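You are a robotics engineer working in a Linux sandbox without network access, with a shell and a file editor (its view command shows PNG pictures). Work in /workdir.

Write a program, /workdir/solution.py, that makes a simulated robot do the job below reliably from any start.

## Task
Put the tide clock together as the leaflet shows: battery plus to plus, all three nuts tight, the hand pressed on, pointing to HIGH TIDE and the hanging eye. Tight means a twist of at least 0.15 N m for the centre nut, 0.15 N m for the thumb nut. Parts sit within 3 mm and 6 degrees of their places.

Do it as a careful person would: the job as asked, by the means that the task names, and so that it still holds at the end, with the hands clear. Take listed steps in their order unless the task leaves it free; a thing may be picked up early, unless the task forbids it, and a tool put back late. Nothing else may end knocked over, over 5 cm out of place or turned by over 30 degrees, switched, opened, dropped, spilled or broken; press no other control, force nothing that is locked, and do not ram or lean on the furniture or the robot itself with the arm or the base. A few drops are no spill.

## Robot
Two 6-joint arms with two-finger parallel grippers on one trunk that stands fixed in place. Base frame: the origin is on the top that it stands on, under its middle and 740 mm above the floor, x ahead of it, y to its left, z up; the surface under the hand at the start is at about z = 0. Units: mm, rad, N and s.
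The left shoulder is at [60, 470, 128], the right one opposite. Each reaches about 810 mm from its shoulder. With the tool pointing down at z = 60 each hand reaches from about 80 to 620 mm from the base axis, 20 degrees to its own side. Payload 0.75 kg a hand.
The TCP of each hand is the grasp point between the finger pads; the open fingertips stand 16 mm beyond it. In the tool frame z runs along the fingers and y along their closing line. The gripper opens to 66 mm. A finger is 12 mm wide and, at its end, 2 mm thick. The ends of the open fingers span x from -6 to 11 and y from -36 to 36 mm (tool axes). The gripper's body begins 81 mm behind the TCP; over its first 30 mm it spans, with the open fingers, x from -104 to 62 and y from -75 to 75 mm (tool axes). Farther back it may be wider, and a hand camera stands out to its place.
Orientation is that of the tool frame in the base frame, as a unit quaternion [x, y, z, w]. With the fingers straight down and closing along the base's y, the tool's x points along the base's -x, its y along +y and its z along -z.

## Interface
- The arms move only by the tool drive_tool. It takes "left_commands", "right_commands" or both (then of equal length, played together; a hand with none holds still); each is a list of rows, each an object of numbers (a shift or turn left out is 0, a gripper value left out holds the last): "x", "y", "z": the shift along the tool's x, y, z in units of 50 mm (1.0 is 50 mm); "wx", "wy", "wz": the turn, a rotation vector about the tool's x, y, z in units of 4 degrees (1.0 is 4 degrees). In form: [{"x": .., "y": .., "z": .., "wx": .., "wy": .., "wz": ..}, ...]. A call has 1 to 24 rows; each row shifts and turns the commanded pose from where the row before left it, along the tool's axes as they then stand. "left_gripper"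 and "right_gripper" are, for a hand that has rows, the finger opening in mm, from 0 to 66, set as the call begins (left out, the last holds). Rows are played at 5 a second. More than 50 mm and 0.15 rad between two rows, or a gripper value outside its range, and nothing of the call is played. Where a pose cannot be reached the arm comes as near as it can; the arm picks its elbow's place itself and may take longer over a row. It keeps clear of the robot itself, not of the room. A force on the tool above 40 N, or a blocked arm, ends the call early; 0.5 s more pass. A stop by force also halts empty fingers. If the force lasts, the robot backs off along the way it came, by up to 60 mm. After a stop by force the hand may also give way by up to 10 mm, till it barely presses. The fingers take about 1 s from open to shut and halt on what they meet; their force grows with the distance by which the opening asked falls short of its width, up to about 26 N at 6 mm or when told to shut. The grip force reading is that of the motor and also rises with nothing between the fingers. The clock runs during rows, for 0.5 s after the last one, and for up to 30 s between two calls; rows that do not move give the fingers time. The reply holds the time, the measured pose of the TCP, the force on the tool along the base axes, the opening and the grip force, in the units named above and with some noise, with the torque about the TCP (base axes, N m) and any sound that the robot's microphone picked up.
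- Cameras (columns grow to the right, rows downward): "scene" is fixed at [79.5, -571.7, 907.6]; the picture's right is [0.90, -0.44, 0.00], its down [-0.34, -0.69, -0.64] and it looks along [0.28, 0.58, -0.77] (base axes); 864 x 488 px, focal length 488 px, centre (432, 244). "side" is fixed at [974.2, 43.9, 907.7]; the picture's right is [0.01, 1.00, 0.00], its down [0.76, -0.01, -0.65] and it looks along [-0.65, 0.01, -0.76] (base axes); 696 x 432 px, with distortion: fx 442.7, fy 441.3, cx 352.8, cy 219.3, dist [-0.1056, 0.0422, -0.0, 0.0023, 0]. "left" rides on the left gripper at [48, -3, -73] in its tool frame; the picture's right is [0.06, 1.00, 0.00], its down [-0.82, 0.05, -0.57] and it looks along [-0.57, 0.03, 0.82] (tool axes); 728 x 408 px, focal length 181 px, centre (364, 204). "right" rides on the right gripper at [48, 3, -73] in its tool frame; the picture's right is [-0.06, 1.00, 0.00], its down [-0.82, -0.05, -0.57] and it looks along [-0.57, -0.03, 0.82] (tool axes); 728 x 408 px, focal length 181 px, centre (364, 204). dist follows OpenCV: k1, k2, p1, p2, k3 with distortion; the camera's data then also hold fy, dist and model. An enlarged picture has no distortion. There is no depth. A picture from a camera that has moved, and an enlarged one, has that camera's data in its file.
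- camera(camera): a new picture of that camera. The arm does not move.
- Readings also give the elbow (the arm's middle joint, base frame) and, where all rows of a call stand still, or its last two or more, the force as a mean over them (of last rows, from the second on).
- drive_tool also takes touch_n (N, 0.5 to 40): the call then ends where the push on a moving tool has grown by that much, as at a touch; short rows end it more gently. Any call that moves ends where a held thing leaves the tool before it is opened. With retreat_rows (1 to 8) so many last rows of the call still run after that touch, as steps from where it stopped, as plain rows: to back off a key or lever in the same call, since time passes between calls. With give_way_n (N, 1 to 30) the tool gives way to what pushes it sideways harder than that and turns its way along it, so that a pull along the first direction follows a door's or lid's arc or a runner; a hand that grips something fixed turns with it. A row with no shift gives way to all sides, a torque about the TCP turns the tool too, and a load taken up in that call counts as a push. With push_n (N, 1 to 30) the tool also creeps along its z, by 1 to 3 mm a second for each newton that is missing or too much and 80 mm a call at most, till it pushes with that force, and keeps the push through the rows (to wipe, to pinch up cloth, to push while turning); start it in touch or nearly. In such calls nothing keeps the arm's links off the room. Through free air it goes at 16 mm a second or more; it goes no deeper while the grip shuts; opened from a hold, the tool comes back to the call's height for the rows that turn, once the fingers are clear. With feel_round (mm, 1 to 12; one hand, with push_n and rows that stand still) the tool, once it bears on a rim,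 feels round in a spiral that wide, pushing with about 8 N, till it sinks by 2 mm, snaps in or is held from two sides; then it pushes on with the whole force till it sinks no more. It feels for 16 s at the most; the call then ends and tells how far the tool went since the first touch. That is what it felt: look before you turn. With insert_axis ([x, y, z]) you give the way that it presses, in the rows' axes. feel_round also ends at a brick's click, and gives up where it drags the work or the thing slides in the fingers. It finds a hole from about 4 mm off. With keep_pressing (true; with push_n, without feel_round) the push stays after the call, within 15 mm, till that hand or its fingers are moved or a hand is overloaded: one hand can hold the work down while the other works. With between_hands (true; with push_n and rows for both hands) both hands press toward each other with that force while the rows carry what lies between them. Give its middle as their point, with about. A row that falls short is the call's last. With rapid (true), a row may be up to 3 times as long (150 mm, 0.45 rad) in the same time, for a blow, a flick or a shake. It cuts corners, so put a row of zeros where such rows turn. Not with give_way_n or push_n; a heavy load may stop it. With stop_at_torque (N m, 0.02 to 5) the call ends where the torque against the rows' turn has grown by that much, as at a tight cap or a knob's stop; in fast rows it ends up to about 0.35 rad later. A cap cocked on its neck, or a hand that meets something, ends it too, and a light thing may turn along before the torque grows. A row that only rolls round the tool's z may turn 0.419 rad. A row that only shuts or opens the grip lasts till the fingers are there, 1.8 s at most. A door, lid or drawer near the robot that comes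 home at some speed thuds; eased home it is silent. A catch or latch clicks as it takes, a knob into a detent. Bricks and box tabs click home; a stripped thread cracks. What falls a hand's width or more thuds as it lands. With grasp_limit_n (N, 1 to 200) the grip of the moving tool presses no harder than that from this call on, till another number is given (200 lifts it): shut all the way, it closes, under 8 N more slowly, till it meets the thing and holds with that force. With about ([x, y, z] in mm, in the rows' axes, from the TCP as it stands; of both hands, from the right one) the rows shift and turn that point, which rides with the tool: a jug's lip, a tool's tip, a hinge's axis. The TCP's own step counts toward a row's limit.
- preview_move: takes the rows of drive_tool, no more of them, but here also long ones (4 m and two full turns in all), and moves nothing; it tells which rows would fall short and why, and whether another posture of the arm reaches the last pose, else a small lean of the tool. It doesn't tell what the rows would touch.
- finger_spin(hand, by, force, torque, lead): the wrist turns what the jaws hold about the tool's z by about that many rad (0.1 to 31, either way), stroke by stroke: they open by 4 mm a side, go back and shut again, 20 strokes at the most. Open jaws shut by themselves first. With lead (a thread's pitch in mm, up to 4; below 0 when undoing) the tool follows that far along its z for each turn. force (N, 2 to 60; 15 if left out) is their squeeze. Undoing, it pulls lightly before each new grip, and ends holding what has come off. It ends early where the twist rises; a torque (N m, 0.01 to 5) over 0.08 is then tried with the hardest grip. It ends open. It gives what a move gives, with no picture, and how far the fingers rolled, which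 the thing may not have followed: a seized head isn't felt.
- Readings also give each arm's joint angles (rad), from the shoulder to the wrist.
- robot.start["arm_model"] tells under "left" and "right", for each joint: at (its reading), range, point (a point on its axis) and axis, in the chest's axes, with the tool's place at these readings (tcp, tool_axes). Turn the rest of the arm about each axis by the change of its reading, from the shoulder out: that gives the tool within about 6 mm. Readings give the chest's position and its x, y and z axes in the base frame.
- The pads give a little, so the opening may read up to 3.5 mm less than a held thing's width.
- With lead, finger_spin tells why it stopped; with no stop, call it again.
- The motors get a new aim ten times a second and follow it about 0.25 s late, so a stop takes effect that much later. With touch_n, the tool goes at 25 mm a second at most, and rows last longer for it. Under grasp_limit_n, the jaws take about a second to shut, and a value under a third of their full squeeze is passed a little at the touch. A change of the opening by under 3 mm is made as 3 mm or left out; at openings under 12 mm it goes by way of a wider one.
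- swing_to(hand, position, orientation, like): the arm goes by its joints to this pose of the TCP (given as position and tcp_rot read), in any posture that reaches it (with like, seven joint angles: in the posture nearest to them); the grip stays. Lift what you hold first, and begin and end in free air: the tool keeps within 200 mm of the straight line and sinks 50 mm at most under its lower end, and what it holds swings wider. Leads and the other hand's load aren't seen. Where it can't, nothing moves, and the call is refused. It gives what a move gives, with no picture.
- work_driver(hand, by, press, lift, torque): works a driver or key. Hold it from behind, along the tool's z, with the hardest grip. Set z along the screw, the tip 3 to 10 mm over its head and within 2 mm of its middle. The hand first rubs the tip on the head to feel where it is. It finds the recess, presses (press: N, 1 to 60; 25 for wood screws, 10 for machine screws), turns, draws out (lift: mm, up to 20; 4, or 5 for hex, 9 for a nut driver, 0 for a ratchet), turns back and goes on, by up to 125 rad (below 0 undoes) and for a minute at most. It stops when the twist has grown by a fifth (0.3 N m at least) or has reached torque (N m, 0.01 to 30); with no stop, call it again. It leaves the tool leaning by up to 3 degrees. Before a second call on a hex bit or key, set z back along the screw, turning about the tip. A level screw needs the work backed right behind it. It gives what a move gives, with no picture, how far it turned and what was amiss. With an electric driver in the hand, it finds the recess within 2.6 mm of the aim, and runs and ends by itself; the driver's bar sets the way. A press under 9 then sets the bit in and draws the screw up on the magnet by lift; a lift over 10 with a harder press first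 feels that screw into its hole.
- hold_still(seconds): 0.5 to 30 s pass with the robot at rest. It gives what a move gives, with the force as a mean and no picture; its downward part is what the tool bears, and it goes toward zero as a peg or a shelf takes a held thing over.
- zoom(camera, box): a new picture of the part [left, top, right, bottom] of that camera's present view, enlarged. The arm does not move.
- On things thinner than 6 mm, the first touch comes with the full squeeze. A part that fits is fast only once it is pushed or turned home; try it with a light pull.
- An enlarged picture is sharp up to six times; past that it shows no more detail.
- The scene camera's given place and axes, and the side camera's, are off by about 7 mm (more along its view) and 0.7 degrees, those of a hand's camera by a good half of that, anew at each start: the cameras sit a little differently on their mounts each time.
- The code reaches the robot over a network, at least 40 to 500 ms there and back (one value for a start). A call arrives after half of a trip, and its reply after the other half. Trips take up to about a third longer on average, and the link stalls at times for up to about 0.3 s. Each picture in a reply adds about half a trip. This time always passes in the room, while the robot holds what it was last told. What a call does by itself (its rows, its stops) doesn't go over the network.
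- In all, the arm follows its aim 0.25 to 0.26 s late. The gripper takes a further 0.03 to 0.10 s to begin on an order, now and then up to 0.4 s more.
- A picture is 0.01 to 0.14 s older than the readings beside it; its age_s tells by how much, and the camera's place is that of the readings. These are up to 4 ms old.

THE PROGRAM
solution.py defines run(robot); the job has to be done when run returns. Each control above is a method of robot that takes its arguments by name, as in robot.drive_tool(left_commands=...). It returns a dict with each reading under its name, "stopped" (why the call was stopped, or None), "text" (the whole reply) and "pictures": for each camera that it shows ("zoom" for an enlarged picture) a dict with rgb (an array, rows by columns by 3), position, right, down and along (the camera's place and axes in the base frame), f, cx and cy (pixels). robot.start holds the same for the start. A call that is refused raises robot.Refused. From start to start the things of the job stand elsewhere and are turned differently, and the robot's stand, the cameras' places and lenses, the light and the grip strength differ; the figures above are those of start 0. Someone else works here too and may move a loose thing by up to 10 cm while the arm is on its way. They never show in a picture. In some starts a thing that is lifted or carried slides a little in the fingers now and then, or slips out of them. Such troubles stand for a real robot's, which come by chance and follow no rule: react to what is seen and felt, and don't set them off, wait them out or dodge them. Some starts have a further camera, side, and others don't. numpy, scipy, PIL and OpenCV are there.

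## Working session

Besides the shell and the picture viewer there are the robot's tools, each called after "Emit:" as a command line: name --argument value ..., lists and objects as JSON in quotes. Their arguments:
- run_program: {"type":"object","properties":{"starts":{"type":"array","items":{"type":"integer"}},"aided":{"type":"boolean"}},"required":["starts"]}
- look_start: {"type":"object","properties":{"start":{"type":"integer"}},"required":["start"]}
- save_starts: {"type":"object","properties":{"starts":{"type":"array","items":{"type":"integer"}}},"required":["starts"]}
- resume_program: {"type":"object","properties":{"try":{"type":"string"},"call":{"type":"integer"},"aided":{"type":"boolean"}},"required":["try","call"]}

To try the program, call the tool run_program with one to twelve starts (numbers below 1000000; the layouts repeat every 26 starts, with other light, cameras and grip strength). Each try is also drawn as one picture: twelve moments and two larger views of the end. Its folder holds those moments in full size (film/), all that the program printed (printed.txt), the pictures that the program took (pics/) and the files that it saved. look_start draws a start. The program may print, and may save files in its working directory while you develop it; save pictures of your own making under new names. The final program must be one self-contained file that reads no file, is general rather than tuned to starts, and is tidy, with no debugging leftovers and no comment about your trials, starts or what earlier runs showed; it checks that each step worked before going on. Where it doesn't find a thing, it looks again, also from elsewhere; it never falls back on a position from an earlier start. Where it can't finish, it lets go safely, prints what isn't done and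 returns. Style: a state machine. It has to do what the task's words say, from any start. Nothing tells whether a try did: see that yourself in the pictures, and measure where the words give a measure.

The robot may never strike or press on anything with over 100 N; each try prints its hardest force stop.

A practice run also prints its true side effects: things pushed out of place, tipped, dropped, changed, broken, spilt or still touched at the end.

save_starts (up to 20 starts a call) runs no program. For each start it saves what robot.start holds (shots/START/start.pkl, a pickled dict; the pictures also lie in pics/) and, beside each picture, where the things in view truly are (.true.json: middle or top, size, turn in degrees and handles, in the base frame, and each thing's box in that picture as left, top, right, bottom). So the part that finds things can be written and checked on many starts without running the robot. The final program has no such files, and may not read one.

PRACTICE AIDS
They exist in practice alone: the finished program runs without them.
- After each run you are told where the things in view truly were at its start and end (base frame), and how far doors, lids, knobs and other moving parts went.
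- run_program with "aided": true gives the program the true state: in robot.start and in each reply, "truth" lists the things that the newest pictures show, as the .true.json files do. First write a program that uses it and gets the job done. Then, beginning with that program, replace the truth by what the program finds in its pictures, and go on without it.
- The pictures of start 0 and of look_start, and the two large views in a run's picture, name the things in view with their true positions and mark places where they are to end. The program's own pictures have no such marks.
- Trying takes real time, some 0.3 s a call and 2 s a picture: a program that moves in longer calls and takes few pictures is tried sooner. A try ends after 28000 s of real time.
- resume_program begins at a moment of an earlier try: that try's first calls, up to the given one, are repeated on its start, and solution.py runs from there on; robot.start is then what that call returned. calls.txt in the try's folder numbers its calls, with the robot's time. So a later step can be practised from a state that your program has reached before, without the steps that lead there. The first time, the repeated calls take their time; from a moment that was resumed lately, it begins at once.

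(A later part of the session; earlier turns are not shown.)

```bash
cd /workdir && ls && wc -l src/*.py dev/*.py && cat src/h_job.py
```

```text
dev
lg.sh
lx.sh
mk.sh
pics
runs
shots
solution.py
src
start0
tmp
   133 src/a_geometry.py
   261 src/b_vision.py
   173 src/c_shapes.py
   163 src/d_parts.py
   167 src/d_search.py
   351 src/e_arm.py
    66 src/f_calib.py
   215 src/g_bench.py
   386 src/h_job.py
    15 dev/c1.py
    32 dev/c2.py
    18 dev/c3.py
    10 dev/data.py
    22 dev/e1.py
    28 dev/e2.py
    37 dev/e3.py
    24 dev/e4.py
    42 dev/e5.py
    31 dev/e6.py
    38 dev/e7.py
    62 dev/e8.py
     5 dev/ed.py
    50 dev/explib.py
    86 dev/harness.py
    27 dev/hooks.py
    17 dev/kin0.py
     7 dev/ld.py
    29 dev/m2.py
    24 dev/m3.py
    23 dev/m4.py
    49 dev/m_back.py
    33 dev/m_fing.py
    80 dev/m_parts.py
    18 dev/mont.py
     8 dev/off.py
     9 dev/plot.py
    13 dev/s_sink.py
    13 dev/showtruth.py
    14 dev/t_chart.py
    15 dev/t_close.py
    13 dev/t_det.py
    14 dev/t_fix.py
     6 dev/t_k.py
    15 dev/t_k2.py
    15 dev/t_load.py
     7 dev/t_load2.py
    11 dev/t_mos.py
    10 dev/t_mov.py
    16 dev/t_nut.py
    10 dev/t_nut2.py
    10 dev/t_peg.py
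    24 dev/t_plan.py
    19 dev/t_track.py
    21 dev/t_track2.py
    67 dev/viz.py
    14 dev/x1.py
    11 dev/x2.py
    18 dev/x3.py
    12 dev/x4.py
  3107 total


# ---------------------------------------------------------------- planning

class Plan:
    """Who takes a part and how, and the pose in which it is to be put."""

    def __init__(self, cost, arm=None, grasp=None, opening=None, place=None):
        self.cost, self.arm, self.grasp, self.opening, self.place = cost, arm, grasp, opening, place


def strain(arm, T, opening, part, headroom=HOVER):
    """How awkward a tool pose is: infinite where it is out of reach or collides."""
    q, top = arm.joints_for(T), arm.joints_for(above(T, headroom + 3))
    if q is None or top is None:
        return np.inf
    room = min(arm.clearance(above(T, height), opening, [part]) for height in (0, 25))
    if room < 0.3:
        return np.inf
    return (3 * ramp(q[2], 1.0, 0.4) + 2 * ramp(q[4], 0.5, 0.1) + abs(q[3]) + 0.1 * abs(q[5])
            + ramp(abs(q[5]), 2.4, 3) + 1.5 * ramp(room, 2.5, 0))


def best_plan(arms, grasps, part, T, places):
    """The easiest way to bring a part from pose T, or from the hand, to one of the places."""
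    best, known = Plan(np.inf), {}

    def strain_at(arm, tool, opening):
        key = (arm.side, *tool.round(2).ravel())
        if key not in known:
            known[key] = strain(arm, tool, opening, part, HOVER + part.entry)
        return known[key]

    for grasp, arm, gap in product(sorted(grasps, key=lambda grasp: grasp.cost), arms, (16, 9)):
        cost, opening = grasp.cost + (gap < 16), min(grasp.width + gap, OPEN)
        if cost < best.cost and T is not None:
            cost += strain(arm, T @ grasp.T, opening, part)
            cost += sum(ramp(norm(between(failed, T @ grasp.T) / np.repeat([25, 0.7], 3)), 1, 0)
                        for failed in part.failed_grasps)
        if cost < best.cost:
            costs = [cost + strain_at(arm, place @ grasp.T, grasp.width + 8) for place in places]
            if min(costs) < best.cost:
                best = Plan(min(costs), arm, grasp, opening, places[np.argmin(costs)])
    return best


def mounting_plan(bench, part, T):
    """Nuts are turned by the wrist, so they have to be held square."""
    grasps = [grasp for grasp in part.grasps if not (part.is_nut and grasp.lean)]
    return best_plan(bench.arms, grasps, part, T, [bench.back.T @ seat for seat in part.seats])


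def relay_plan(bench, arms, grasps, part):
    """A way to lay the part on a free spot from which it is easily mounted."""
    spots = bench.free_spots(part.extent + 14)
    start = arms[0].tool[:3, 3] if part.T is None else part.spot
    ends = (start, apply(bench.back.T @ part.seats[0], part.face))
    shoulders = [min(SHOULDER.values(), key=lambda shoulder: norm(shoulder - end)) for end in ends]
    stretch = np.max([np.abs(norm((spots - shoulder)[:, :2], axis=1) - 350) for shoulder in shoulders], axis=0)
    rank = np.maximum(stretch, 90) + 0.05 * norm(spots - start, axis=1) + 60 * ramp(norm(spots, axis=1), 190, 90)
    best = Plan(np.inf)
    for _ in range(min(8, len(spots))):
        spot = spots[rank.argmin()]
        rank[norm(spots - spot, axis=1) < 30] += 1000
        places = [part.lying(spot, yaw) for yaw in angles(8)]
        costs = np.array([mounting_plan(bench, part, T).cost for T in places[:1 if part.is_nut else 8]])
        if costs.min() < best.cost:
            easy = [T for T, cost in zip(places, np.resize(costs, 8)) if cost < costs.min() + 0.5]
            plan = best_plan(arms, grasps, part, part.T, easy)
            plan.cost += costs.min()
            best = min(best, plan, key=lambda plan: plan.cost)
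    return best


# ------------------------------------------------------- the state machine

NUT_OPENING, PAD_MIDDLE, PUSH = 34, 3.4, 31
EIGHTH, WRIST_END = np.pi / 4, 2.96
STROKE = 7 * EIGHTH
TIGHT, TWIST_RATE = 0.25, 0.8       # N m to tighten to, and how they grow per rad
NUDGES = [0 * Z, 0 * Z, *ring(0.9, 0, count=4)[[0, 2, 1, 3]]]


class State(Enum):
    SURVEY = auto()
    CALIBRATE = auto()
    CHOOSE = auto()
    LOCATE = auto()
    CHECK = auto()
    PLAN_PICK = auto()
    PICK = auto()
    LAY_DOWN = auto()
    CARRY = auto()
    INSERT = auto()
    PRESS = auto()
    TURN_DIAL = auto()
    SCREW = auto()
    TIGHTEN = auto()
    RECOVER = auto()
    FINISH = auto()
    END = auto()


PATIENCE = {State.SURVEY: 3, State.SCREW: 45, State.RECOVER: 10}


class Job:
    """Each state is a method that does one step, checks it, and names the next state."""

    def __init__(self, robot):
        self.bench, self.state, self.visits = Bench(robot), State.SURVEY, Counter()
        self.part = self.plan = self.arm = None
        self.misses, self.wound, self.drags = 0, -STROKE / 2, [0.0]
        self.dial_in_doubt = False

    def step(self):
        self.visits[self.state, self.part] += 1
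        if self.visits[self.state, self.part] > PATIENCE.get(self.state, 24):
            self.state = State.FINISH
        try:
            self.state = getattr(self, self.state.name.lower())()
        except Trouble as trouble:
            print(f"{self.state.name}: {trouble}")
            self.state = State.RECOVER

    # ---- finding out what is to be done

    def survey(self):
        bench = self.bench
        bench.survey()
        bench.find_fixture(bench.leaflet, 0.5)
        bench.find_fixture(bench.back, 0.25)
        return State.CALIBRATE

    def calibrate(self):
        bench = self.bench
        bench.leaflet.T = bench.leaflet.T @ shift(-40)
        for arm, freedom in zip(bench.arms, (30, 0.001)):
            bench.calibrate(arm, freedom)
        bench.chart()
        return State.CHOOSE

    def choose(self):
        self.part = next((part for part in self.bench.parts if not part.mounted), None)
        return State.LOCATE if self.part else State.FINISH

    def locate(self):
        self.bench.locate(self.part)
        return State.CHECK

    def check(self):
        """Judge by where the part is what it needs next."""
        bench, part = self.bench, self.part
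        aside, height, tilt, yaw = bench.offset(part, part.T)
        in_line = aside < 2.2 and tilt < 4 * DEG
        if part.is_nut and not part.fast and aside < 2.5 and tilt < 9 * DEG and height < part.thread + 2:
            self.arm = bench.arm_for(part.T[:3, 3])
            return State.SCREW
        if part.crown and (not part.fast or height > 1.5) and aside < 2.5 and height < 8 and abs(yaw) < 4 * DEG:
            return State.PRESS
        if part is bench.dial and in_line and height < 2 and abs(yaw) > 2.5 * DEG:
            return State.TURN_DIAL
        if in_line and height < 2 and (part.is_nut or abs(yaw) < 4.5 * DEG):
            bench.set_mounted(part, True)
            return State.CHOOSE
        return State.PLAN_PICK

    def plan_pick(self):
        bench, part = self.bench, self.part
        self.plan, part.seat = mounting_plan(bench, part, part.T), None
        relay = relay_plan(bench, bench.arms, part.grasps, part) if self.plan.cost > 3 else Plan(np.inf)
        if self.plan.cost < relay.cost + 2:
            part.seat = inv(bench.back.T) @ self.plan.place
        else:
            self.plan = relay
        if self.plan.arm is None:
            raise Trouble(f"neither hand can get at the {part.name}")
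        self.arm = self.plan.arm
        return State.PICK

    # ---- moving a part

    def pick(self):
        bench, part, arm, grasp = self.bench, self.part, self.arm, self.plan.grasp
        arm.travel(above(part.T @ grasp.T, HOVER), rest=4)
        if not bench.glance(arm, part, spread(1.5, 0.5), (-3, 3)):
            return State.LOCATE
        part.failed_grasps.append(part.T @ grasp.T)
        arm.grip(self.plan.opening)
        arm.lower(part.T @ grasp.T, (1.2, 1.2))
        arm.grip(0, rows=3)
        if abs(arm.opening - grasp.width + 1) > 2.2:
            raise Trouble(f"the fingers missed the {part.name}")
        part.in_hand, part.T, part.fast, arm.held = inv(arm.tool) @ part.T, None, False, part
        arm.rise(HOVER + 10, rest=3)
        bench.watch_load(arm)
        part.failed_grasps.pop()
        self.misses = 0
        return State.LAY_DOWN if part.seat is None else State.CARRY

    def lay_down(self):
        part, arm = self.part, self.arm
        arm.travel(above(self.plan.place @ inv(part.in_hand), HOVER), rest=3)
        with suppress(Trouble):
            self.bench.watch_load(arm)
        goal = self.plan.place @ inv(part.in_hand)
        arm.lower(above(goal, 5), (4, 3))
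        arm.sink(goal)
        self.let_go()
        return State.LOCATE

    def let_go(self):
        self.part.T, self.arm.held = self.arm.tool @ self.part.in_hand, None
        self.arm.withdraw()

    def start_over(self):
        """Lay the held part down, so as to take it anew."""
        part = self.part
        grasp = Grasp(inv(part.in_hand), self.plan.grasp.width)
        plan = relay_plan(self.bench, [self.arm], [grasp], part)
        if plan.arm:
            self.plan, part.seat = plan, None
        return State.LAY_DOWN if part.seat is None else State.CARRY

    def carry(self):
        bench, part, arm = self.bench, self.part, self.arm
        if part.is_nut:
            if tilt_of(DOWN @ part.in_hand) > 6 * DEG:
                return self.start_over()
            tool = arm.with_wrist_at(bench.back.T @ part.seat @ inv(part.in_hand), -STROKE / 2, part.in_hand[:3, 3])
            part.seat = upright(part.seat[:3, 3], yaw_of(inv(bench.back.T) @ tool @ part.in_hand))
        arm.travel(above(bench.back.T @ part.seat @ inv(part.in_hand), HOVER + part.entry), rest=4)
        bench.watch_load(arm)
        if bench.follow_back(arm):
            return State.INSERT
        bench.locate(bench.back)
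        return State.CARRY

    def insert(self):
        bench, part, arm = self.bench, self.part, self.arm
        seat = shift(*NUDGES[self.misses % len(NUDGES)]) @ bench.back.T @ part.seat
        for _ in range(3):
            guides = apply(part.in_hand, part.guides)
            arm.lower(shift(z=part.entry + 3.5) @ seat @ inv(part.in_hand), (0.6, 2), guides)
            bench.watch_load(arm)
            if np.abs(apply(part.in_hand, part.guides) - guides).max() < 0.8:
                break
        arm.sink(shift(z=part.thread) @ seat @ inv(part.in_hand))
        bench.watch_load(arm)
        if bench.offset(part, arm.tool @ part.in_hand)[1] > part.perch:
            self.misses += 1
            arm.rise(HOVER)
            return State.CARRY if self.misses % len(NUDGES) else self.start_over()
        if part.crown:
            part.fast = arm.bear(PUSH)
        if part.is_nut:
            arm.twist(STROKE, part.in_hand)
            part.T, arm.held = arm.tool @ part.in_hand, None
            self.wind_back()
            return State.SCREW
        self.let_go()
        bench.follow_back(arm)
        return State.LOCATE

    # ---- finishing a part in its place

    def press(self):
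        """Push a part home with the shut fingertips."""
        part = self.part
        crown = part.T[:3, 3] + part.crown * Z
        arm = self.touch(crown, 0, PAD_MIDDLE)
        arm.bear(PUSH)
        part.fast = True
        arm.withdraw()
        self.bench.follow_back(arm)
        return State.LOCATE

    def turn_dial(self):
        """Turn the loose dial with both fingertips on its face."""
        dial = self.part
        yaw = self.bench.offset(dial, dial.T)[3]
        arm = self.touch(dial.spot, OPEN, 0)
        arm.roll(yaw + 0.01 * np.sign(yaw), step=0.03)
        arm.withdraw()
        self.bench.follow_back(arm)
        dial.T = dial.T @ spin(Z, -yaw)
        return State.LOCATE

    def touch(self, point, opening, ahead):
        """Set the fingertips down about a point. Returns the arm that did."""
        arm = self.bench.arm_for(point)
        T = arm.with_wrist_at(pointing_down(point) @ shift(-ahead, 0, -16), 0, ahead * X)
        arm.travel(above(T, HOVER + 15), rest=0)
        arm.grip(opening)
        arm.lower(above(T, 5), (1, 2))
        arm.sink(T)
        return arm

    def note_flats(self):
        """Work out how far the wrist can wind back so that the fingers meet the nut's flats."""
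        on_corners = self.arm.opening > 0.96 * self.part.grasps[0].width
        self.wound = (self.arm.aim[5] + on_corners * EIGHTH / 2 + WRIST_END) % EIGHTH - WRIST_END

    def wind_back(self):
        self.note_flats()
        self.arm.roll(self.wound - self.arm.aim[5], NUT_OPENING)

    def nut_grip(self, ahead):
        """The tool's pose round the nut, with the wrist wound back."""
        T = pointing_down(self.part.T[:3, 3] + 5 * Z) @ shift(-ahead, 0, -16)
        return self.arm.with_wrist_at(T, self.wound, ahead * X)

    def screw(self):
        """One stroke of the wrist, for as long as the nut is seen to be off its seat."""
        bench, nut, arm = self.bench, self.part, self.arm
        if norm(arm.tool[:3, 3] - nut.spot) > 30:
            arm.travel(above(self.nut_grip(0), HOVER), rest=3)
            arm.grip(NUT_OPENING)
        if not bench.glance(arm, nut, spread(2, 0.3), (-4, 0, 4)):
            raise Trouble(f"the {nut.name} isn't on its thread")
        eighths = int(8 * (bench.offset(nut, nut.T)[1] - 0.35) / nut.pitch)
        if eighths < 1 and self.dial_in_doubt:
            self.dial_in_doubt = False
            arm.withdraw()
            bench.follow_back(arm)
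            bench.set_mounted(bench.dial, False)
            return State.CHOOSE
        if eighths < 1:
            return State.TIGHTEN
        self.dial_in_doubt = nut is bench.centre_nut
        if np.any(arm.miss(self.nut_grip(0)) > (1.8, 2)):
            arm.lower(self.nut_grip(0), (0.9, 1.2))
        arm.roll(EIGHTH * min(eighths, (WRIST_END - arm.aim[5]) // EIGHTH), 0)
        self.drags = self.drags[-5:] + [arm.torque[2]]
        self.wind_back()
        return State.SCREW

    def tighten(self):
        """Bear down, so that the back can't turn along, and twist till the torque is reached."""
        bench, nut, arm = self.bench, self.part, self.arm
        arm.lower(self.nut_grip(PAD_MIDDLE), (0.9, 1))
        arm.grip(0)
        arm.bear(12)
        twist, floor = 0.0, (bench.back.T @ nut.seats[0])[2, 3] + 1.2
        while twist < TIGHT and arm.aim[5] < 2.7 and apply(arm.tool, 16 * Z)[2] > floor:
            arm.twist(np.clip((TIGHT + 0.02 - twist) / TWIST_RATE, 0.06, 0.25), shift(PAD_MIDDLE) @ DOWN)
            twist = arm.torque[2] - np.median(self.drags)
            if twist > TIGHT:
                arm.drive([arm.aim] * 3)
                twist = (twist + arm.torque[2] - np.median(self.drags)) / 2
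        nut.fast = twist >= TIGHT
        self.note_flats()
        arm.withdraw()
        bench.follow_back(arm)
        return State.LOCATE

    # ---- when something went wrong, and the end

    def recover(self):
        bench, part, arm = self.bench, self.part, self.arm
        if part is None:
            return State.SURVEY
        if arm and arm.held and arm.opening > max(self.plan.grasp.width - 5, 1):
            arm.rise(20)
            self.misses += 1
            return State.CARRY if self.misses < 3 and part.seat is not None else self.start_over()
        if arm and arm.held:
            part.T, arm.held = part.lying(arm.tool[:3, 3] * [1, 1, 0], 0), None
        for arm in bench.arms:
            arm.withdraw()
        return State.CHOOSE

    def finish(self):
        for arm in self.bench.arms:
            for action in (arm.set_down, arm.withdraw, arm.park):
                with suppress(Trouble):
                    action()
        undone = [part.name for part in self.bench.parts if not part.mounted]
        print(f"Not done: {', '.join(undone)}." if undone else "The tide clock is put together.")
        return State.END


def run(robot):
    job = Job(robot)
    while job.state is not State.END:
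        job.step()
```

```bash
cd /workdir && cat src/g_bench.py
```

```text
# --------------------------------------------------------------- the bench

SURVEY_SPOTS = {"right": [(x, -220, 0) for x in (510, 320, 130)],
                "left": [(x, 420, 0) for x in (130, 320, 510)] + [(x, 120, 0) for x in (510, 320, 130)]}


class Bench:
    """The arms, the things on the table, and the ways of finding out where they are."""

    def __init__(self, robot):
        self.stand = Thing("stand", stand_shape(), 2000, np.eye(4))
        self.leaflet, self.back = make_leaflet(), make_back()
        self.boards, self.parts = [make_board(), make_board()], make_parts()
        self.dial, self.centre_nut = self.parts[2:4]
        self.things = [self.stand, self.leaflet, self.back, *self.boards, *self.parts]
        self.arms = left, right = [Arm(robot, side, self.things) for side in ("left", "right")]
        left.other, right.other = right, left
        self.views = []

    def lookalikes(self, part):
        """The other loose nuts: from afar one may be taken for another."""
        nuts = [nut for nut in self.parts if nut.is_nut and not nut.mounted]
        return [nut for nut in nuts if part in nuts and nut is not part and nut.T is not None]

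    def nearest_seat(self, part, T):
        return min(part.seats, key=lambda seat: norm(between(self.back.T @ seat, T)[3:]))

    def offset(self, part, T):
        """How pose T differs from the part's seat: mm aside, mm above, tilt and turn."""
        seat = self.back.T @ self.nearest_seat(part, T)
        height = (apply(T, part.guides) - apply(seat, part.guides))[:, 2].max()
        return norm((T - seat)[:2, 3]), height, tilt_of(T @ inv(seat)), yaw_of(T @ inv(seat))

    def set_mounted(self, part, mounted):
        """A mounted part counts as a piece of the back."""
        if mounted:
            part.seat, part.T = self.nearest_seat(part, part.T), None
        else:
            part.T = self.back.T @ part.seat
        part.mounted = mounted
        self.back.shape.carry([(p.shape, p.seat) for p in self.parts if p.mounted])

    def arm_for(self, point):
        return min(self.arms, key=lambda arm: norm(point - SHOULDER[arm.side]))

    def screen(self, views, target):
        """Mark in the views what the other known things cover."""
        open_to_view = (target, *self.boards, *self.lookalikes(target))
        covers = [(t.shape, t.T, 1.5) for t in self.things if t.T is not None and t not in open_to_view]
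        for view in views:
            view.screens = view.screens[:1] + covers
            held = view.arm.held
            if held and held is not target:
                view.screens.append((held.shape, view.tool @ held.in_hand, 1.5))
        return views

    def peer(self, target, spot, radius, distance, aside=0.0):
        """Take a camera to where it has a clear view of the spot, and look."""
        arms = sorted(self.arms, key=lambda arm: norm(spot - SHOULDER[arm.side]))
        for lean, farther, arm, turned in product((0, 0.25, 0.5), (1, 1.35, 1.8), arms,
                                                  (0, 0.6, -0.6, 1.2, -1.2, 2, -2)):
            way = spot - SHOULDER[arm.side]
            T = arm.vantage(spot, distance * farther, np.arctan2(way[1], way[0]) + turned, lean, aside)
            eye = apply(T, arm.mount[:3, 3])
            if (arm.clearance(T, OPEN) > 25 and not self.stand.shape.hides(spot[None], eye, -10)[0]
                    and arm.route(T)):
                arm.travel(T, rest=4)
                return self.screen([arm.look(spot, radius)], target)[0]
        raise Trouble(f"no camera can get a view of {spot.round()}")

    def survey(self):
        """Picture the whole table from high up."""
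        self.views = []
        for arm in self.arms[::-1]:
            high = shift(z=90) @ arm.home
            arm.travel(high, rest=0)
            for spot in SURVEY_SPOTS[arm.side]:
                for lean, yaw in product((0, 0.2, 0.4, 0.6), (0, np.pi, 0.5, -0.5, 1, -1)):
                    T = arm.vantage(np.array(spot), 400, yaw, lean)
                    if arm.clearance(T, OPEN) > 25 and arm.joints_for(T)[4] < 2:
                        arm.travel(T, rest=3)
                        self.views.append(arm.picture(np.array([182, 0, 546, 204])))
                        break
            arm.travel(high, rest=0)

    def find(self, thing, least=0.3):
        """Place a thing by the survey alone."""
        thing.T = next((T for mark, T in candidates(self.screen(self.views, thing), thing, 6 + 6 * thing.is_nut)
                        if mark > least and not self.claims(thing, T)), None)

    def claims(self, part, T):
        """The lookalikes that are thought to lie at this pose."""
        return [nut for nut in self.lookalikes(part) if norm((nut.spot - apply(T, part.face))[:2]) < 18]

    def find_fixture(self, thing, least):
        self.find(thing, least)
        if thing.T is None:
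            raise Trouble(f"the {thing.name} isn't to be seen")
        thing.T = upright(thing.T[:3, 3] * [1, 1, 0], yaw_of(thing.T))

    def chart(self):
        """Place all things that aren't mounted yet by the survey, the big ones first."""
        loose = sorted((part for part in self.parts if not part.mounted), key=lambda part: -part.extent)
        for part in loose:
            part.T = None
        for view in self.views:
            view.arm.place(view)
        self.find_fixture(self.leaflet, 0.5)
        for board, (_, T) in zip(self.boards, candidates(self.views, self.boards[0], 10)):
            board.T = upright(T[:3, 3] * [1, 1, 0], yaw_of(T))
        for part in loose:
            self.find(part)

    def calibrate(self, arm, freedom):
        """Look at the fingers, then at the back from all sides, and fit the arm's errors."""
        rng = np.random.default_rng(0)
        back, fingers, sightings = self.back, None, []
        for _, T in zip(range(16), calibration_poses(arm, back.spot)):
            if len(sightings) == 9:
                break
            if not arm.route(T):
                continue
            arm.travel(T, rest=4)
            fingers = fingers or sight_fingers(arm, rng)
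            view = arm.look(back.spot, 100 if sightings else 130)
            sighting = sight_back(view, back, rng)
            if fingers and sighting:
                sightings.append(sighting)
                back.T, misfits = fit_errors(arm, fingers, sightings, back.T, freedom)
        if len(sightings) < 5:
            raise Trouble(f"the {arm.side} arm could not be calibrated")

    def inspect(self, part, guess):
        """Look closely, from two sides, where a part is thought to be. Its pose, if it is there."""
        spot = apply(guess, part.face)
        aside = 0.28 + 0.008 * max(arm.held.extent if arm.held else 0 for arm in self.arms)
        views = [self.peer(part, spot, part.extent + 14, 150 + part.extent, way * aside) for way in (-1, 1)]
        found, mark = close_fit(views, part, guess)
        each = min(fit([view], part.shape, found.T, spread(0.5, 1), 1).share for view in views)
        needed = 0.38 + 0.14 * ramp(norm(apply(found.T, part.face) - spot), 2, 4)
        return part.at_rest(found.T) if min(mark, each + 0.05) > needed else None

    def leads(self, part):
        """Where to look for a part: where it was, on its seat, around there, all over the table."""
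        if part.T is not None:
            yield part.T
            if part.seat is not None and norm((part.T - self.back.T)[:2, 3]) < 130:
                yield self.back.T @ part.seat
            for aside in (-0.1, 0.1):
                view = self.peer(part, part.spot, 120 + part.extent, 330, aside)
                yield from (T for mark, T in candidates([view], part)[:2] if mark > 0.2)
        yield from (nut.T for nut in self.lookalikes(part))
        self.survey()
        self.chart()
        yield from (T for _, T in candidates(self.screen(self.views, part), part, 10)[:3])

    def locate(self, part):
        for guess in self.leads(part):
            T = self.inspect(part, guess)
            if T is not None:
                for nut in self.claims(part, T):
                    nut.T = part.T
                part.T = T
                return
        raise Trouble(f"the {part.name} isn't to be seen")

    def glance(self, arm, thing, prior, strays):
        """Fit a thing anew from where the arm now stands. Tells whether it is still there."""
        views = self.screen([arm.look(thing.spot, thing.extent + 4)], thing)
        guesses = [thing.T] + [shift(x, y) @ thing.T for x in strays for y in strays]
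        found = max((fit(views, thing.shape, T, prior, 3.5, thing.T) for T in guesses), key=lambda f: f.count)
        if found.share > 0.5:
            thing.T = thing.at_rest(found.T)
        return found.share > 0.5

    def back_stands(self, arm):
        """Whether the back is still where it was. If so, this arm's view of it is the one to go by."""
        back = self.back
        views = self.screen([arm.look(back.spot, back.extent)], back)
        still = fit(views, back.shape, back.T, spread((1, 1, 0.05), 0.003), 2)
        moved = fit(views, back.shape, back.T, spread((10, 10, 0.3), (0.01, 0.01, 8)), 10)
        if still.share < 0.45 or moved.count > 1.1 * still.count + 10:
            return False
        back.T = nudge(back.T, between(back.T, still.T) * [1, 1, 1, 0, 0, 0] * ramp(still.count, 0, 250))
        return True

    def watch_load(self, arm):
        """See how the held part sits between the fingers."""
        part = arm.held
        view = arm.look(apply(arm.tool @ part.in_hand, part.shape.points), 8)
        expected, pads = view.tool @ part.in_hand, inv(part.in_hand) @ shift(2, 0, 12)
        found = Fit(expected)
        for mm, degrees, count in ((1, 2, 8), (3, 8, 16), (4, 12, 16), (1.5, 3, 8), (0.7, 1.5, 8)):
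            fits = [fit([view], part.shape, T @ inv(pads), spread(4, 8), 3, expected)
                    for T in jittered(found.T @ pads, mm, degrees, count)]
            found = max(found, *fits, key=lambda f: f.count * f.share)
        if found.share < 0.5 or arm.opening < 1:
            raise Trouble(f"the {part.name} isn't to be seen in the fingers")
        part.in_hand = inv(view.tool) @ found.T

    def free_spots(self, radius):
        """Level places where the survey saw nothing and nothing is known to be."""
        tops = [TopView(view, 4, 2, TABLE_LOW, TABLE_HIGH) for view in self.screen(self.views, None)]
        points = tops[0].points
        nearest = np.argmin([norm(points - view.T[:3, 3], axis=2) + 1e4 * ~top.shown
                             for view, top in zip(self.views, tops)], axis=0)
        plain = np.choose(nearest, [top.shown & (np.max(top.edges(), axis=0) < 0.6) for top in tops])
        room = 2 * cv2.distanceTransform(np.pad(plain, 1).astype(np.uint8), cv2.DIST_L2, 5)[1:-1, 1:-1]
        spots = points[::8, ::8][room[::8, ::8] > radius] * [1, 1, 0]
        for board in self.boards:
            if board.T is not None:
                spots[board.shape.distance(apply(inv(board.T), spots)) < 0, 2] = BOARD_TOP
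        return spots
```

```bash
cd /workdir && cat src/e_arm.py
```

```text
# -------------------------------------------------------------------- arms

CAMERA_MOUNT = {"left": pose(turn([-0.48981, -0.46165, 1.4598]), [47.6, -2.85, -73]),
                "right": pose(turn([-0.46949, -0.49722, 1.57475]), [47.6, 2.85, -73])}
CAMERA_F, CAMERA_SIZE = 181.0, np.array([728, 408])
ERROR_SIZES = np.r_[10, 3, 2, 0.005, 0.012, 0.012,       # the arm's foot
                    0.008, 0.04, 0.04, 0.04,             # zeros of the elbow and wrist joints
                    5, 5, 5, 0.006, 0.006, 0.006]        # the camera on its mount
ROW_NAMES, ROW_UNITS = ("x", "y", "z", "wx", "wy", "wz"), np.repeat([50, 4 * DEG], 3)
OPEN, HOVER, RUN_UP = 66, 50, 22
FINGERTIPS = np.array([(3.4, -10, 16), (3.4, 10, 16)])
WIND_UP = np.array([0.015, -0.07, -0.035, 0.035, 0.06, 0.025])      # takes every joint past its slack
LIFT = np.array([0, -0.036, -0.016, 0, 0.009, 0])                   # how the joints lag on the way up
CREEP = np.array([0, 0, 0, 0, 0.003, 0])                            # and in a slow descent


def above(T, height):
    """A tool pose raised within the plane of its fingers."""
    return shift(*height * unit(Z - T[2, 1] * T[:3, 1])) @ T


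class Trouble(Exception):
    """A step did not work out; the state machine decides how to go on."""


class Arm:
    """One arm with its camera. Poses are true ones: the readings, corrected by calibration."""

    def __init__(self, robot, side, obstacles):
        self.robot, self.side, self.obstacles = robot, side, obstacles
        self.other, self.held, self.adrift, self.parked = None, None, True, False
        self.set_errors(np.zeros(len(ERROR_SIZES)))
        self.note(robot.start)
        self.aim, self.trail, self.tare, self.heard = self.q, np.zeros(6), 0.0, ""
        self.home = pointing_down(SHOULDER[side] + (260, 0, 110))

    # ---- where it is

    def set_errors(self, errors):
        foot = shift(*SHOULDER[self.side])
        self.errors = errors
        self.base = nudge(foot, errors[:6]) @ inv(foot)
        self.zeros = np.r_[0, 0, errors[6:10]]
        self.mount = nudge(np.eye(4), errors[10:]) @ CAMERA_MOUNT[self.side]

    def tool_at(self, q):
        return self.base @ forward(self.side, q + self.zeros)

    @property
    def tool(self):
        return self.tool_at(self.q)

    def joints_for(self, T):
        q = inverse(self.side, inv(self.base) @ T)
        return q - self.zeros if q is not None and within_limits(q - self.zeros) else None

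    def note(self, reply):
        """Take the readings; the tool's pose sharpens the coarser joint angles."""
        def read(name):
            return np.array(reply[f"{self.side}_{name}"], float)

        q = np.delete(read("joint angles"), 2) * JOINT_SIGNS[self.side]
        T = forward(self.side, q)
        weights = np.repeat([0.04, 2.5], 3)
        miss = np.r_[read("position") - T[:3, 3],
                     rotvec(Rotation.from_quat(read("tcp_rot")).as_matrix() @ T[:3, :3].T)]
        J = jacobian(self.side, q, T[:3, 3]) * weights[:, None]
        self.q = q + np.linalg.solve(J.T @ J + np.eye(6), J.T @ (miss * weights))
        self.opening, self.force, self.torque = float(read("grip_width")), read("wrist_force"), read("moment")

    def call(self, control, **arguments):
        try:
            reply = getattr(self.robot, control)(**arguments)
        except self.robot.Refused as refusal:
            raise Trouble(f"{control} was refused: {refusal}")
        self.heard += str(reply.get("heard") or "")
        if f"{self.side}_position" in reply:
            for arm in (self, self.other):
                arm.note(reply)
                if reply["stopped"]:
                    arm.aim, arm.adrift = arm.q, True
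        return reply

    # ---- keeping clear

    def clearance(self, T, opening, ignore=(), load=None):
        """The least room in mm around the gripper, the forearm and the load."""
        q = self.joints_for(T)
        if q is None:
            return -np.inf
        points, room = gripper_points(round(opening))
        elbow, wrist = (F[:3, 3] for F in link_frames(self.side, q)[1:3])
        points = np.r_[apply(T, points), np.linspace(elbow, wrist, 9)]
        room = np.r_[room, np.full(9, 45)]
        if load is not None:
            points, room = np.r_[points, apply(T, load)], np.r_[room, np.zeros(len(load))]
        least = (points[:, 2] - room).min()
        for thing in self.obstacles:
            if thing.T is not None and thing not in ignore:
                near = norm(points - thing.T[:3, 3], axis=1) < thing.extent + room + 40
                if near.any():
                    gaps = thing.shape.distance(apply(inv(thing.T), points[near]))
                    least = min(least, (gaps - room[near]).min())
        return least

    def steps(self, a, b, mm, angle):
        """Joint positions from a to b, so close that no step exceeds mm or angle."""
        count = 1
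        while True:
            path = np.linspace(a, b, count + 1)
            poses = [forward(self.side, q) for q in path]
            moves = np.array([between(A, B) for A, B in zip(poses, poses[1:])])
            excess = max(norm(moves[:, :3], axis=1).max() / mm, norm(moves[:, 3:], axis=1).max() / angle,
                         np.abs(b - a).max() / count / (2 * angle))
            if excess <= 1:
                return list(path[1:])
            count = max(count + 1, int(count * excess))

    def raised(self, T, height):
        """Joint angles for a pose higher up, drawn in toward the shoulder if need be."""
        inward = unit((SHOULDER[self.side] - T[:3, 3]) * [1, 1, 0])
        tries = (self.joints_for(shift(*pull * inward) @ above(T, height)) for pull in range(0, 130, 3))
        return next((q for q in tries if q is not None), None)

    def route(self, T):
        """Waypoints to T that keep clear of everything: straight, over the top, or round."""
        load = apply(self.held.in_hand, self.held.shape.points[::6]) if self.held else None

        def room(q):
            return self.clearance(self.tool_at(q), self.opening, load=load)

        goal = self.joints_for(T)
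        if goal is None:
            return None
        here = np.clip(self.q, JOINT_LOW + 1e-3, JOINT_HIGH - 1e-3)
        needed = min(22, room(here) - 2, room(goal) - 2)
        ends = [[], *([self.raised(P, max(z - P[2, 3], 0)) for P in (self.tool, T)] for z in (140, 220))]
        routes = ends + [[a, via, b] for a, b in ends[1:]
                         for via in (np.r_[a[:5], b[5]], np.r_[b[:5], a[5]], self.joints_for(self.home))
                         if a is not None and b is not None]
        for vias in routes:
            stops = [here, *(q for q in vias if q is not None), goal]
            if all(room(q) > needed for a, b in zip(stops, stops[1:]) for q in self.steps(a, b, 25, 0.25)):
                return stops[1:]
        return None

    # ---- moving

    def drive(self, aims, opening=None):
        """Command these joint positions, one per row. Returns why it stopped, if it did."""
        poses = [forward(self.side, q) for q in (self.aim, *aims)]
        rows = [dict(zip(ROW_NAMES, (between(A, B) / ROW_UNITS).tolist())) for A, B in zip(poses, poses[1:])]
        options = {} if opening is None else {f"{self.side}_gripper": float(opening)}
        for first in range(0, len(rows), 24):
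            reply = self.call("drive_tool", **{f"{self.side}_commands": rows[first:first + 24]}, **options)
            stopped = reply["stopped"] or ("out of reach" if "out of reach" in reply["text"] else None)
            if stopped:
                self.aim, self.adrift = self.q, True
                return stopped
        self.aim = aims[-1]

    def move(self, aims):
        if stopped := self.drive(aims):
            raise Trouble(f"the {self.side} arm was stopped: {stopped}")

    def swing(self, q):
        """A move by the joints, after which the commanded pose is known for sure."""
        T = forward(self.side, q)
        reply = self.call("swing_to", hand=self.side, position=T[:3, 3].tolist(),
                          orientation=Rotation.from_matrix(T[:3, :3]).as_quat().tolist(),
                          like=np.insert(q * JOINT_SIGNS[self.side], 2, 0).tolist())
        if reply["stopped"]:
            raise Trouble(f"the {self.side} arm was stopped: {reply['stopped']}")
        self.aim, self.adrift = q, False

    def travel(self, T, rest=2):
        """Go through free air to T and rest there for so many rows; the other arm makes room."""
        if T is not self.home:
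            self.other.park()
        route, self.parked = self.route(T), False
        if route is None:
            raise Trouble(f"the {self.side} arm has no free way to {T[:3, 3].round()}")
        path = [q + LIFT for a, b in zip([self.q, *route], route) for q in self.steps(a, b, 42, 0.13)]
        if self.adrift:
            self.swing(path[0])
        self.move(self.steps(self.aim, path[0], 42, 0.13) + path[1:] + path[-1:] * rest)

    def hover(self, T, height):
        top = self.raised(T, height)
        self.travel(T if top is None else self.tool_at(top), rest=4)

    def park(self):
        if not self.parked or self.tool[2, 3] < self.home[2, 3] - 60:
            self.travel(self.home, rest=0)
            self.parked = True

    def reach(self, T):
        q = self.joints_for(T)
        if q is None:
            raise Trouble(f"the {self.side} arm can't reach {T[:3, 3].round()}")
        return q

    def with_wrist_at(self, T, angle, centre):
        """Pose T turned about its z through one of its points till the wrist stands at an angle."""
        q = inverse(self.side, inv(self.base) @ T)
        if q is None:
            raise Trouble(f"the {self.side} arm can't reach {T[:3, 3].round()}")
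        return T @ shift(*centre) @ spin(Z, angle + self.zeros[5] - q[5]) @ shift(*-centre)

    def rise(self, height, rest=2):
        """Draw straight back, the way the fingers came."""
        start, path = self.tool, [self.aim]
        for stage in np.linspace(0, height, int(height / 14) + 2):
            if (q := self.raised(start, stage)) is not None:
                path += self.steps(path[-1], q + self.trail + LIFT, 42, 0.13)
        self.move(path[1:] + path[-1:] * rest)
        if self.tool[2, 3] < start[2, 3] + height - 25:
            raise Trouble(f"the {self.side} hand doesn't come free")

    def column(self, T, heights):
        """Commands that bring the tool down through these heights over T.

        Far out the shoulder would have to turn back on the way, and would stick:
        there it stays as it is, and the other joints make up for it.
        """
        goal, aims = self.reach(T), []
        for height in heights:
            q = self.raised(T, height)
            backward = np.sign(height) * max(np.sign(height) * (q[1] - goal[1]), 0)
            J = jacobian(self.side, q, forward(self.side, q)[:3, 3]) * np.repeat([1, 200], 3)[:, None]
            others = np.linalg.lstsq(np.delete(J, 1, axis=1), J[:, 1] * backward, rcond=None)[0]
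            aims.append(q + np.insert(others, 1, -backward) + self.trail)
        return aims

    def descend(self, T):
        """Come down onto T so that every joint arrives from the same side each time."""
        path = self.column(T, (RUN_UP, RUN_UP / 2, 0, 0, 0))
        wound = path[0] + WIND_UP
        stops = [self.aim, self.q + LIFT, path[0] + LIFT, wound]
        run_in = [q for a, b, mm in zip(stops, stops[1:], (42, 20, 42)) for q in self.steps(a, b, mm, 0.13)]
        self.move([*run_in, *np.linspace(wound, path[0], 4)[:-1], *path])

    def miss(self, T, points=FINGERTIPS):
        """How far points of the tool are from where pose T has them: sideways, and up or down."""
        gaps = apply(self.tool, points) - apply(T, points)
        return np.array([norm(gaps[:, :2], axis=1).max(), abs(gaps[:, 2].mean())])

    @property
    def push(self):
        return self.force[2] - self.tare

    def lower(self, T, tolerance, points=FINGERTIPS):
        """Bring the tool to T. The joints stick, so a miss is mended by coming down anew."""
        if self.miss(T).max() > 25:
            self.trail = np.zeros(6)
            self.descend(above(T, 20))
            self.trail, self.tare = self.aim - self.q, self.force[2]
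        for i in range(10):
            self.descend(T)
            if self.push > 12:
                raise Trouble(f"the {self.side} hand met something")
            if np.all(self.miss(T, points) < np.multiply(tolerance, 1 + max(i - 2, 0) / 6)):
                break
            self.trail = self.trail + np.clip(self.reach(T) - self.q, -0.03, 0.03) / min(1.3 + i / 2, 2.5)

    def sink(self, T):
        """Go on straight down to T and a little beyond, in stages, till the tool is held up."""
        start = self.tool[2, 3] - T[2, 3]
        heights = np.linspace(start, -6, int(max(start, 0) / 6) + 3)
        aims = self.column(above(T, start), heights - start)
        for height, q in zip(heights[1:], aims[1:] + (self.aim - aims[0] + CREEP)):
            stopped = self.drive([q] * 3)
            if stopped or self.push > 5 or self.tool[2, 3] - T[2, 3] > height + 6:
                break

    def bear(self, force):
        """Lean on what the tool stands on with so many N, or till it snaps in. Tells whether it did."""
        self.heard = ""
        for _ in range(8):
            missing = min((10 if "snap" in self.heard else force) - self.push, 8)
            rates = jacobian(self.side, self.q, apply(forward(self.side, self.q), 12 * Z))[2] / 1000
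            aim = self.aim - missing * rates / JOINT_STIFFNESS
            if missing < 2 or self.drive([(self.aim + aim) / 2] + [aim] * 3):
                break
        return "snap" in self.heard

    def withdraw(self):
        """Ease off, open the fingers a little, draw them back, and open them wide."""
        if self.tool[2, 3] < 120:
            self.drive(self.steps(self.aim, self.q + self.trail, 10, 0.1))
            self.grip(min(self.opening + 11, OPEN))
            self.rise(HOVER + 10)
        if self.opening < OPEN - 3:
            self.grip(OPEN)

    def set_down(self):
        """Lower the load, if there is one, onto whatever is under it."""
        if self.held:
            lowest = apply(self.tool @ self.held.in_hand, self.held.shape.points)[:, 2].min()
            self.held = None
            self.sink(above(self.tool, -lowest))

    def roll(self, angle, opening=None, step=0.4):
        """Set the fingers, then turn the wrist alone; above 0 is clockwise, seen from above."""
        aims = np.linspace(self.aim, self.aim + angle * np.eye(6)[5], int(abs(angle) / step) + 2)
        return self.drive(list(aims), opening)

    def twist(self, angle, axle):
        """Turn the tool slowly clockwise about the z of a frame that rides on it."""
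        A = self.tool_at(self.aim) @ axle
        turns = np.linspace(0, -angle, int(abs(angle) / 0.13) + 2)[1:]
        aims = [self.reach(A @ spin(Z, a) @ inv(axle)) for a in turns]
        self.move(aims + aims[-1:] * 3)

    def grip(self, opening, rows=1):
        self.drive([self.aim] * rows, opening)

    # ---- looking

    def picture(self, box):
        low = np.clip(np.round(box[:2]), 0, CAMERA_SIZE - 40)
        high = np.clip(np.round(box[2:]), low + 40, CAMERA_SIZE)
        reply = self.call("zoom", camera=self.side, box=[int(edge) for edge in (*low, *high)])
        view = View(reply["pictures"]["zoom"])
        q = inverse(self.side, view.T @ inv(CAMERA_MOUNT[self.side]))
        view.q = self.q if q is None else q
        view.arm, view.fingers = self, finger_shape(self.opening)
        return self.place(view)

    def place(self, view):
        """Give a picture its camera's pose, by the present calibration."""
        view.tool = self.tool_at(view.q)
        view.T = view.tool @ self.mount
        view.screens = [(view.fingers, view.tool, 1.0 if self.errors.any() else 8.0)]
        return view

    def look(self, points, margin):
        """An enlarged picture of these points and so many mm around them."""
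        c = apply(inv(self.tool @ self.mount), np.atleast_2d(points))
        depth = np.maximum(c[:, 2:], 30)
        low = (CAMERA_F * (c[:, :2] - margin) / depth).min(0)
        high = (CAMERA_F * (c[:, :2] + margin) / depth).max(0)
        middle, half = (low + high + CAMERA_SIZE) / 2, np.maximum((high - low) / 2, CAMERA_SIZE / 12)
        return self.picture(np.r_[middle - half, middle + half])

    def vantage(self, point, distance, yaw, lean=0.0, aside=0.0):
        """The tool pose from which the camera sees a point clear of the fingers."""
        T = pointing_down(0 * Z, yaw, lean)
        return shift(*(point - apply(T, self.mount[:3, 3] + distance * unit(np.array([-0.22, aside, 1]))))) @ T
```

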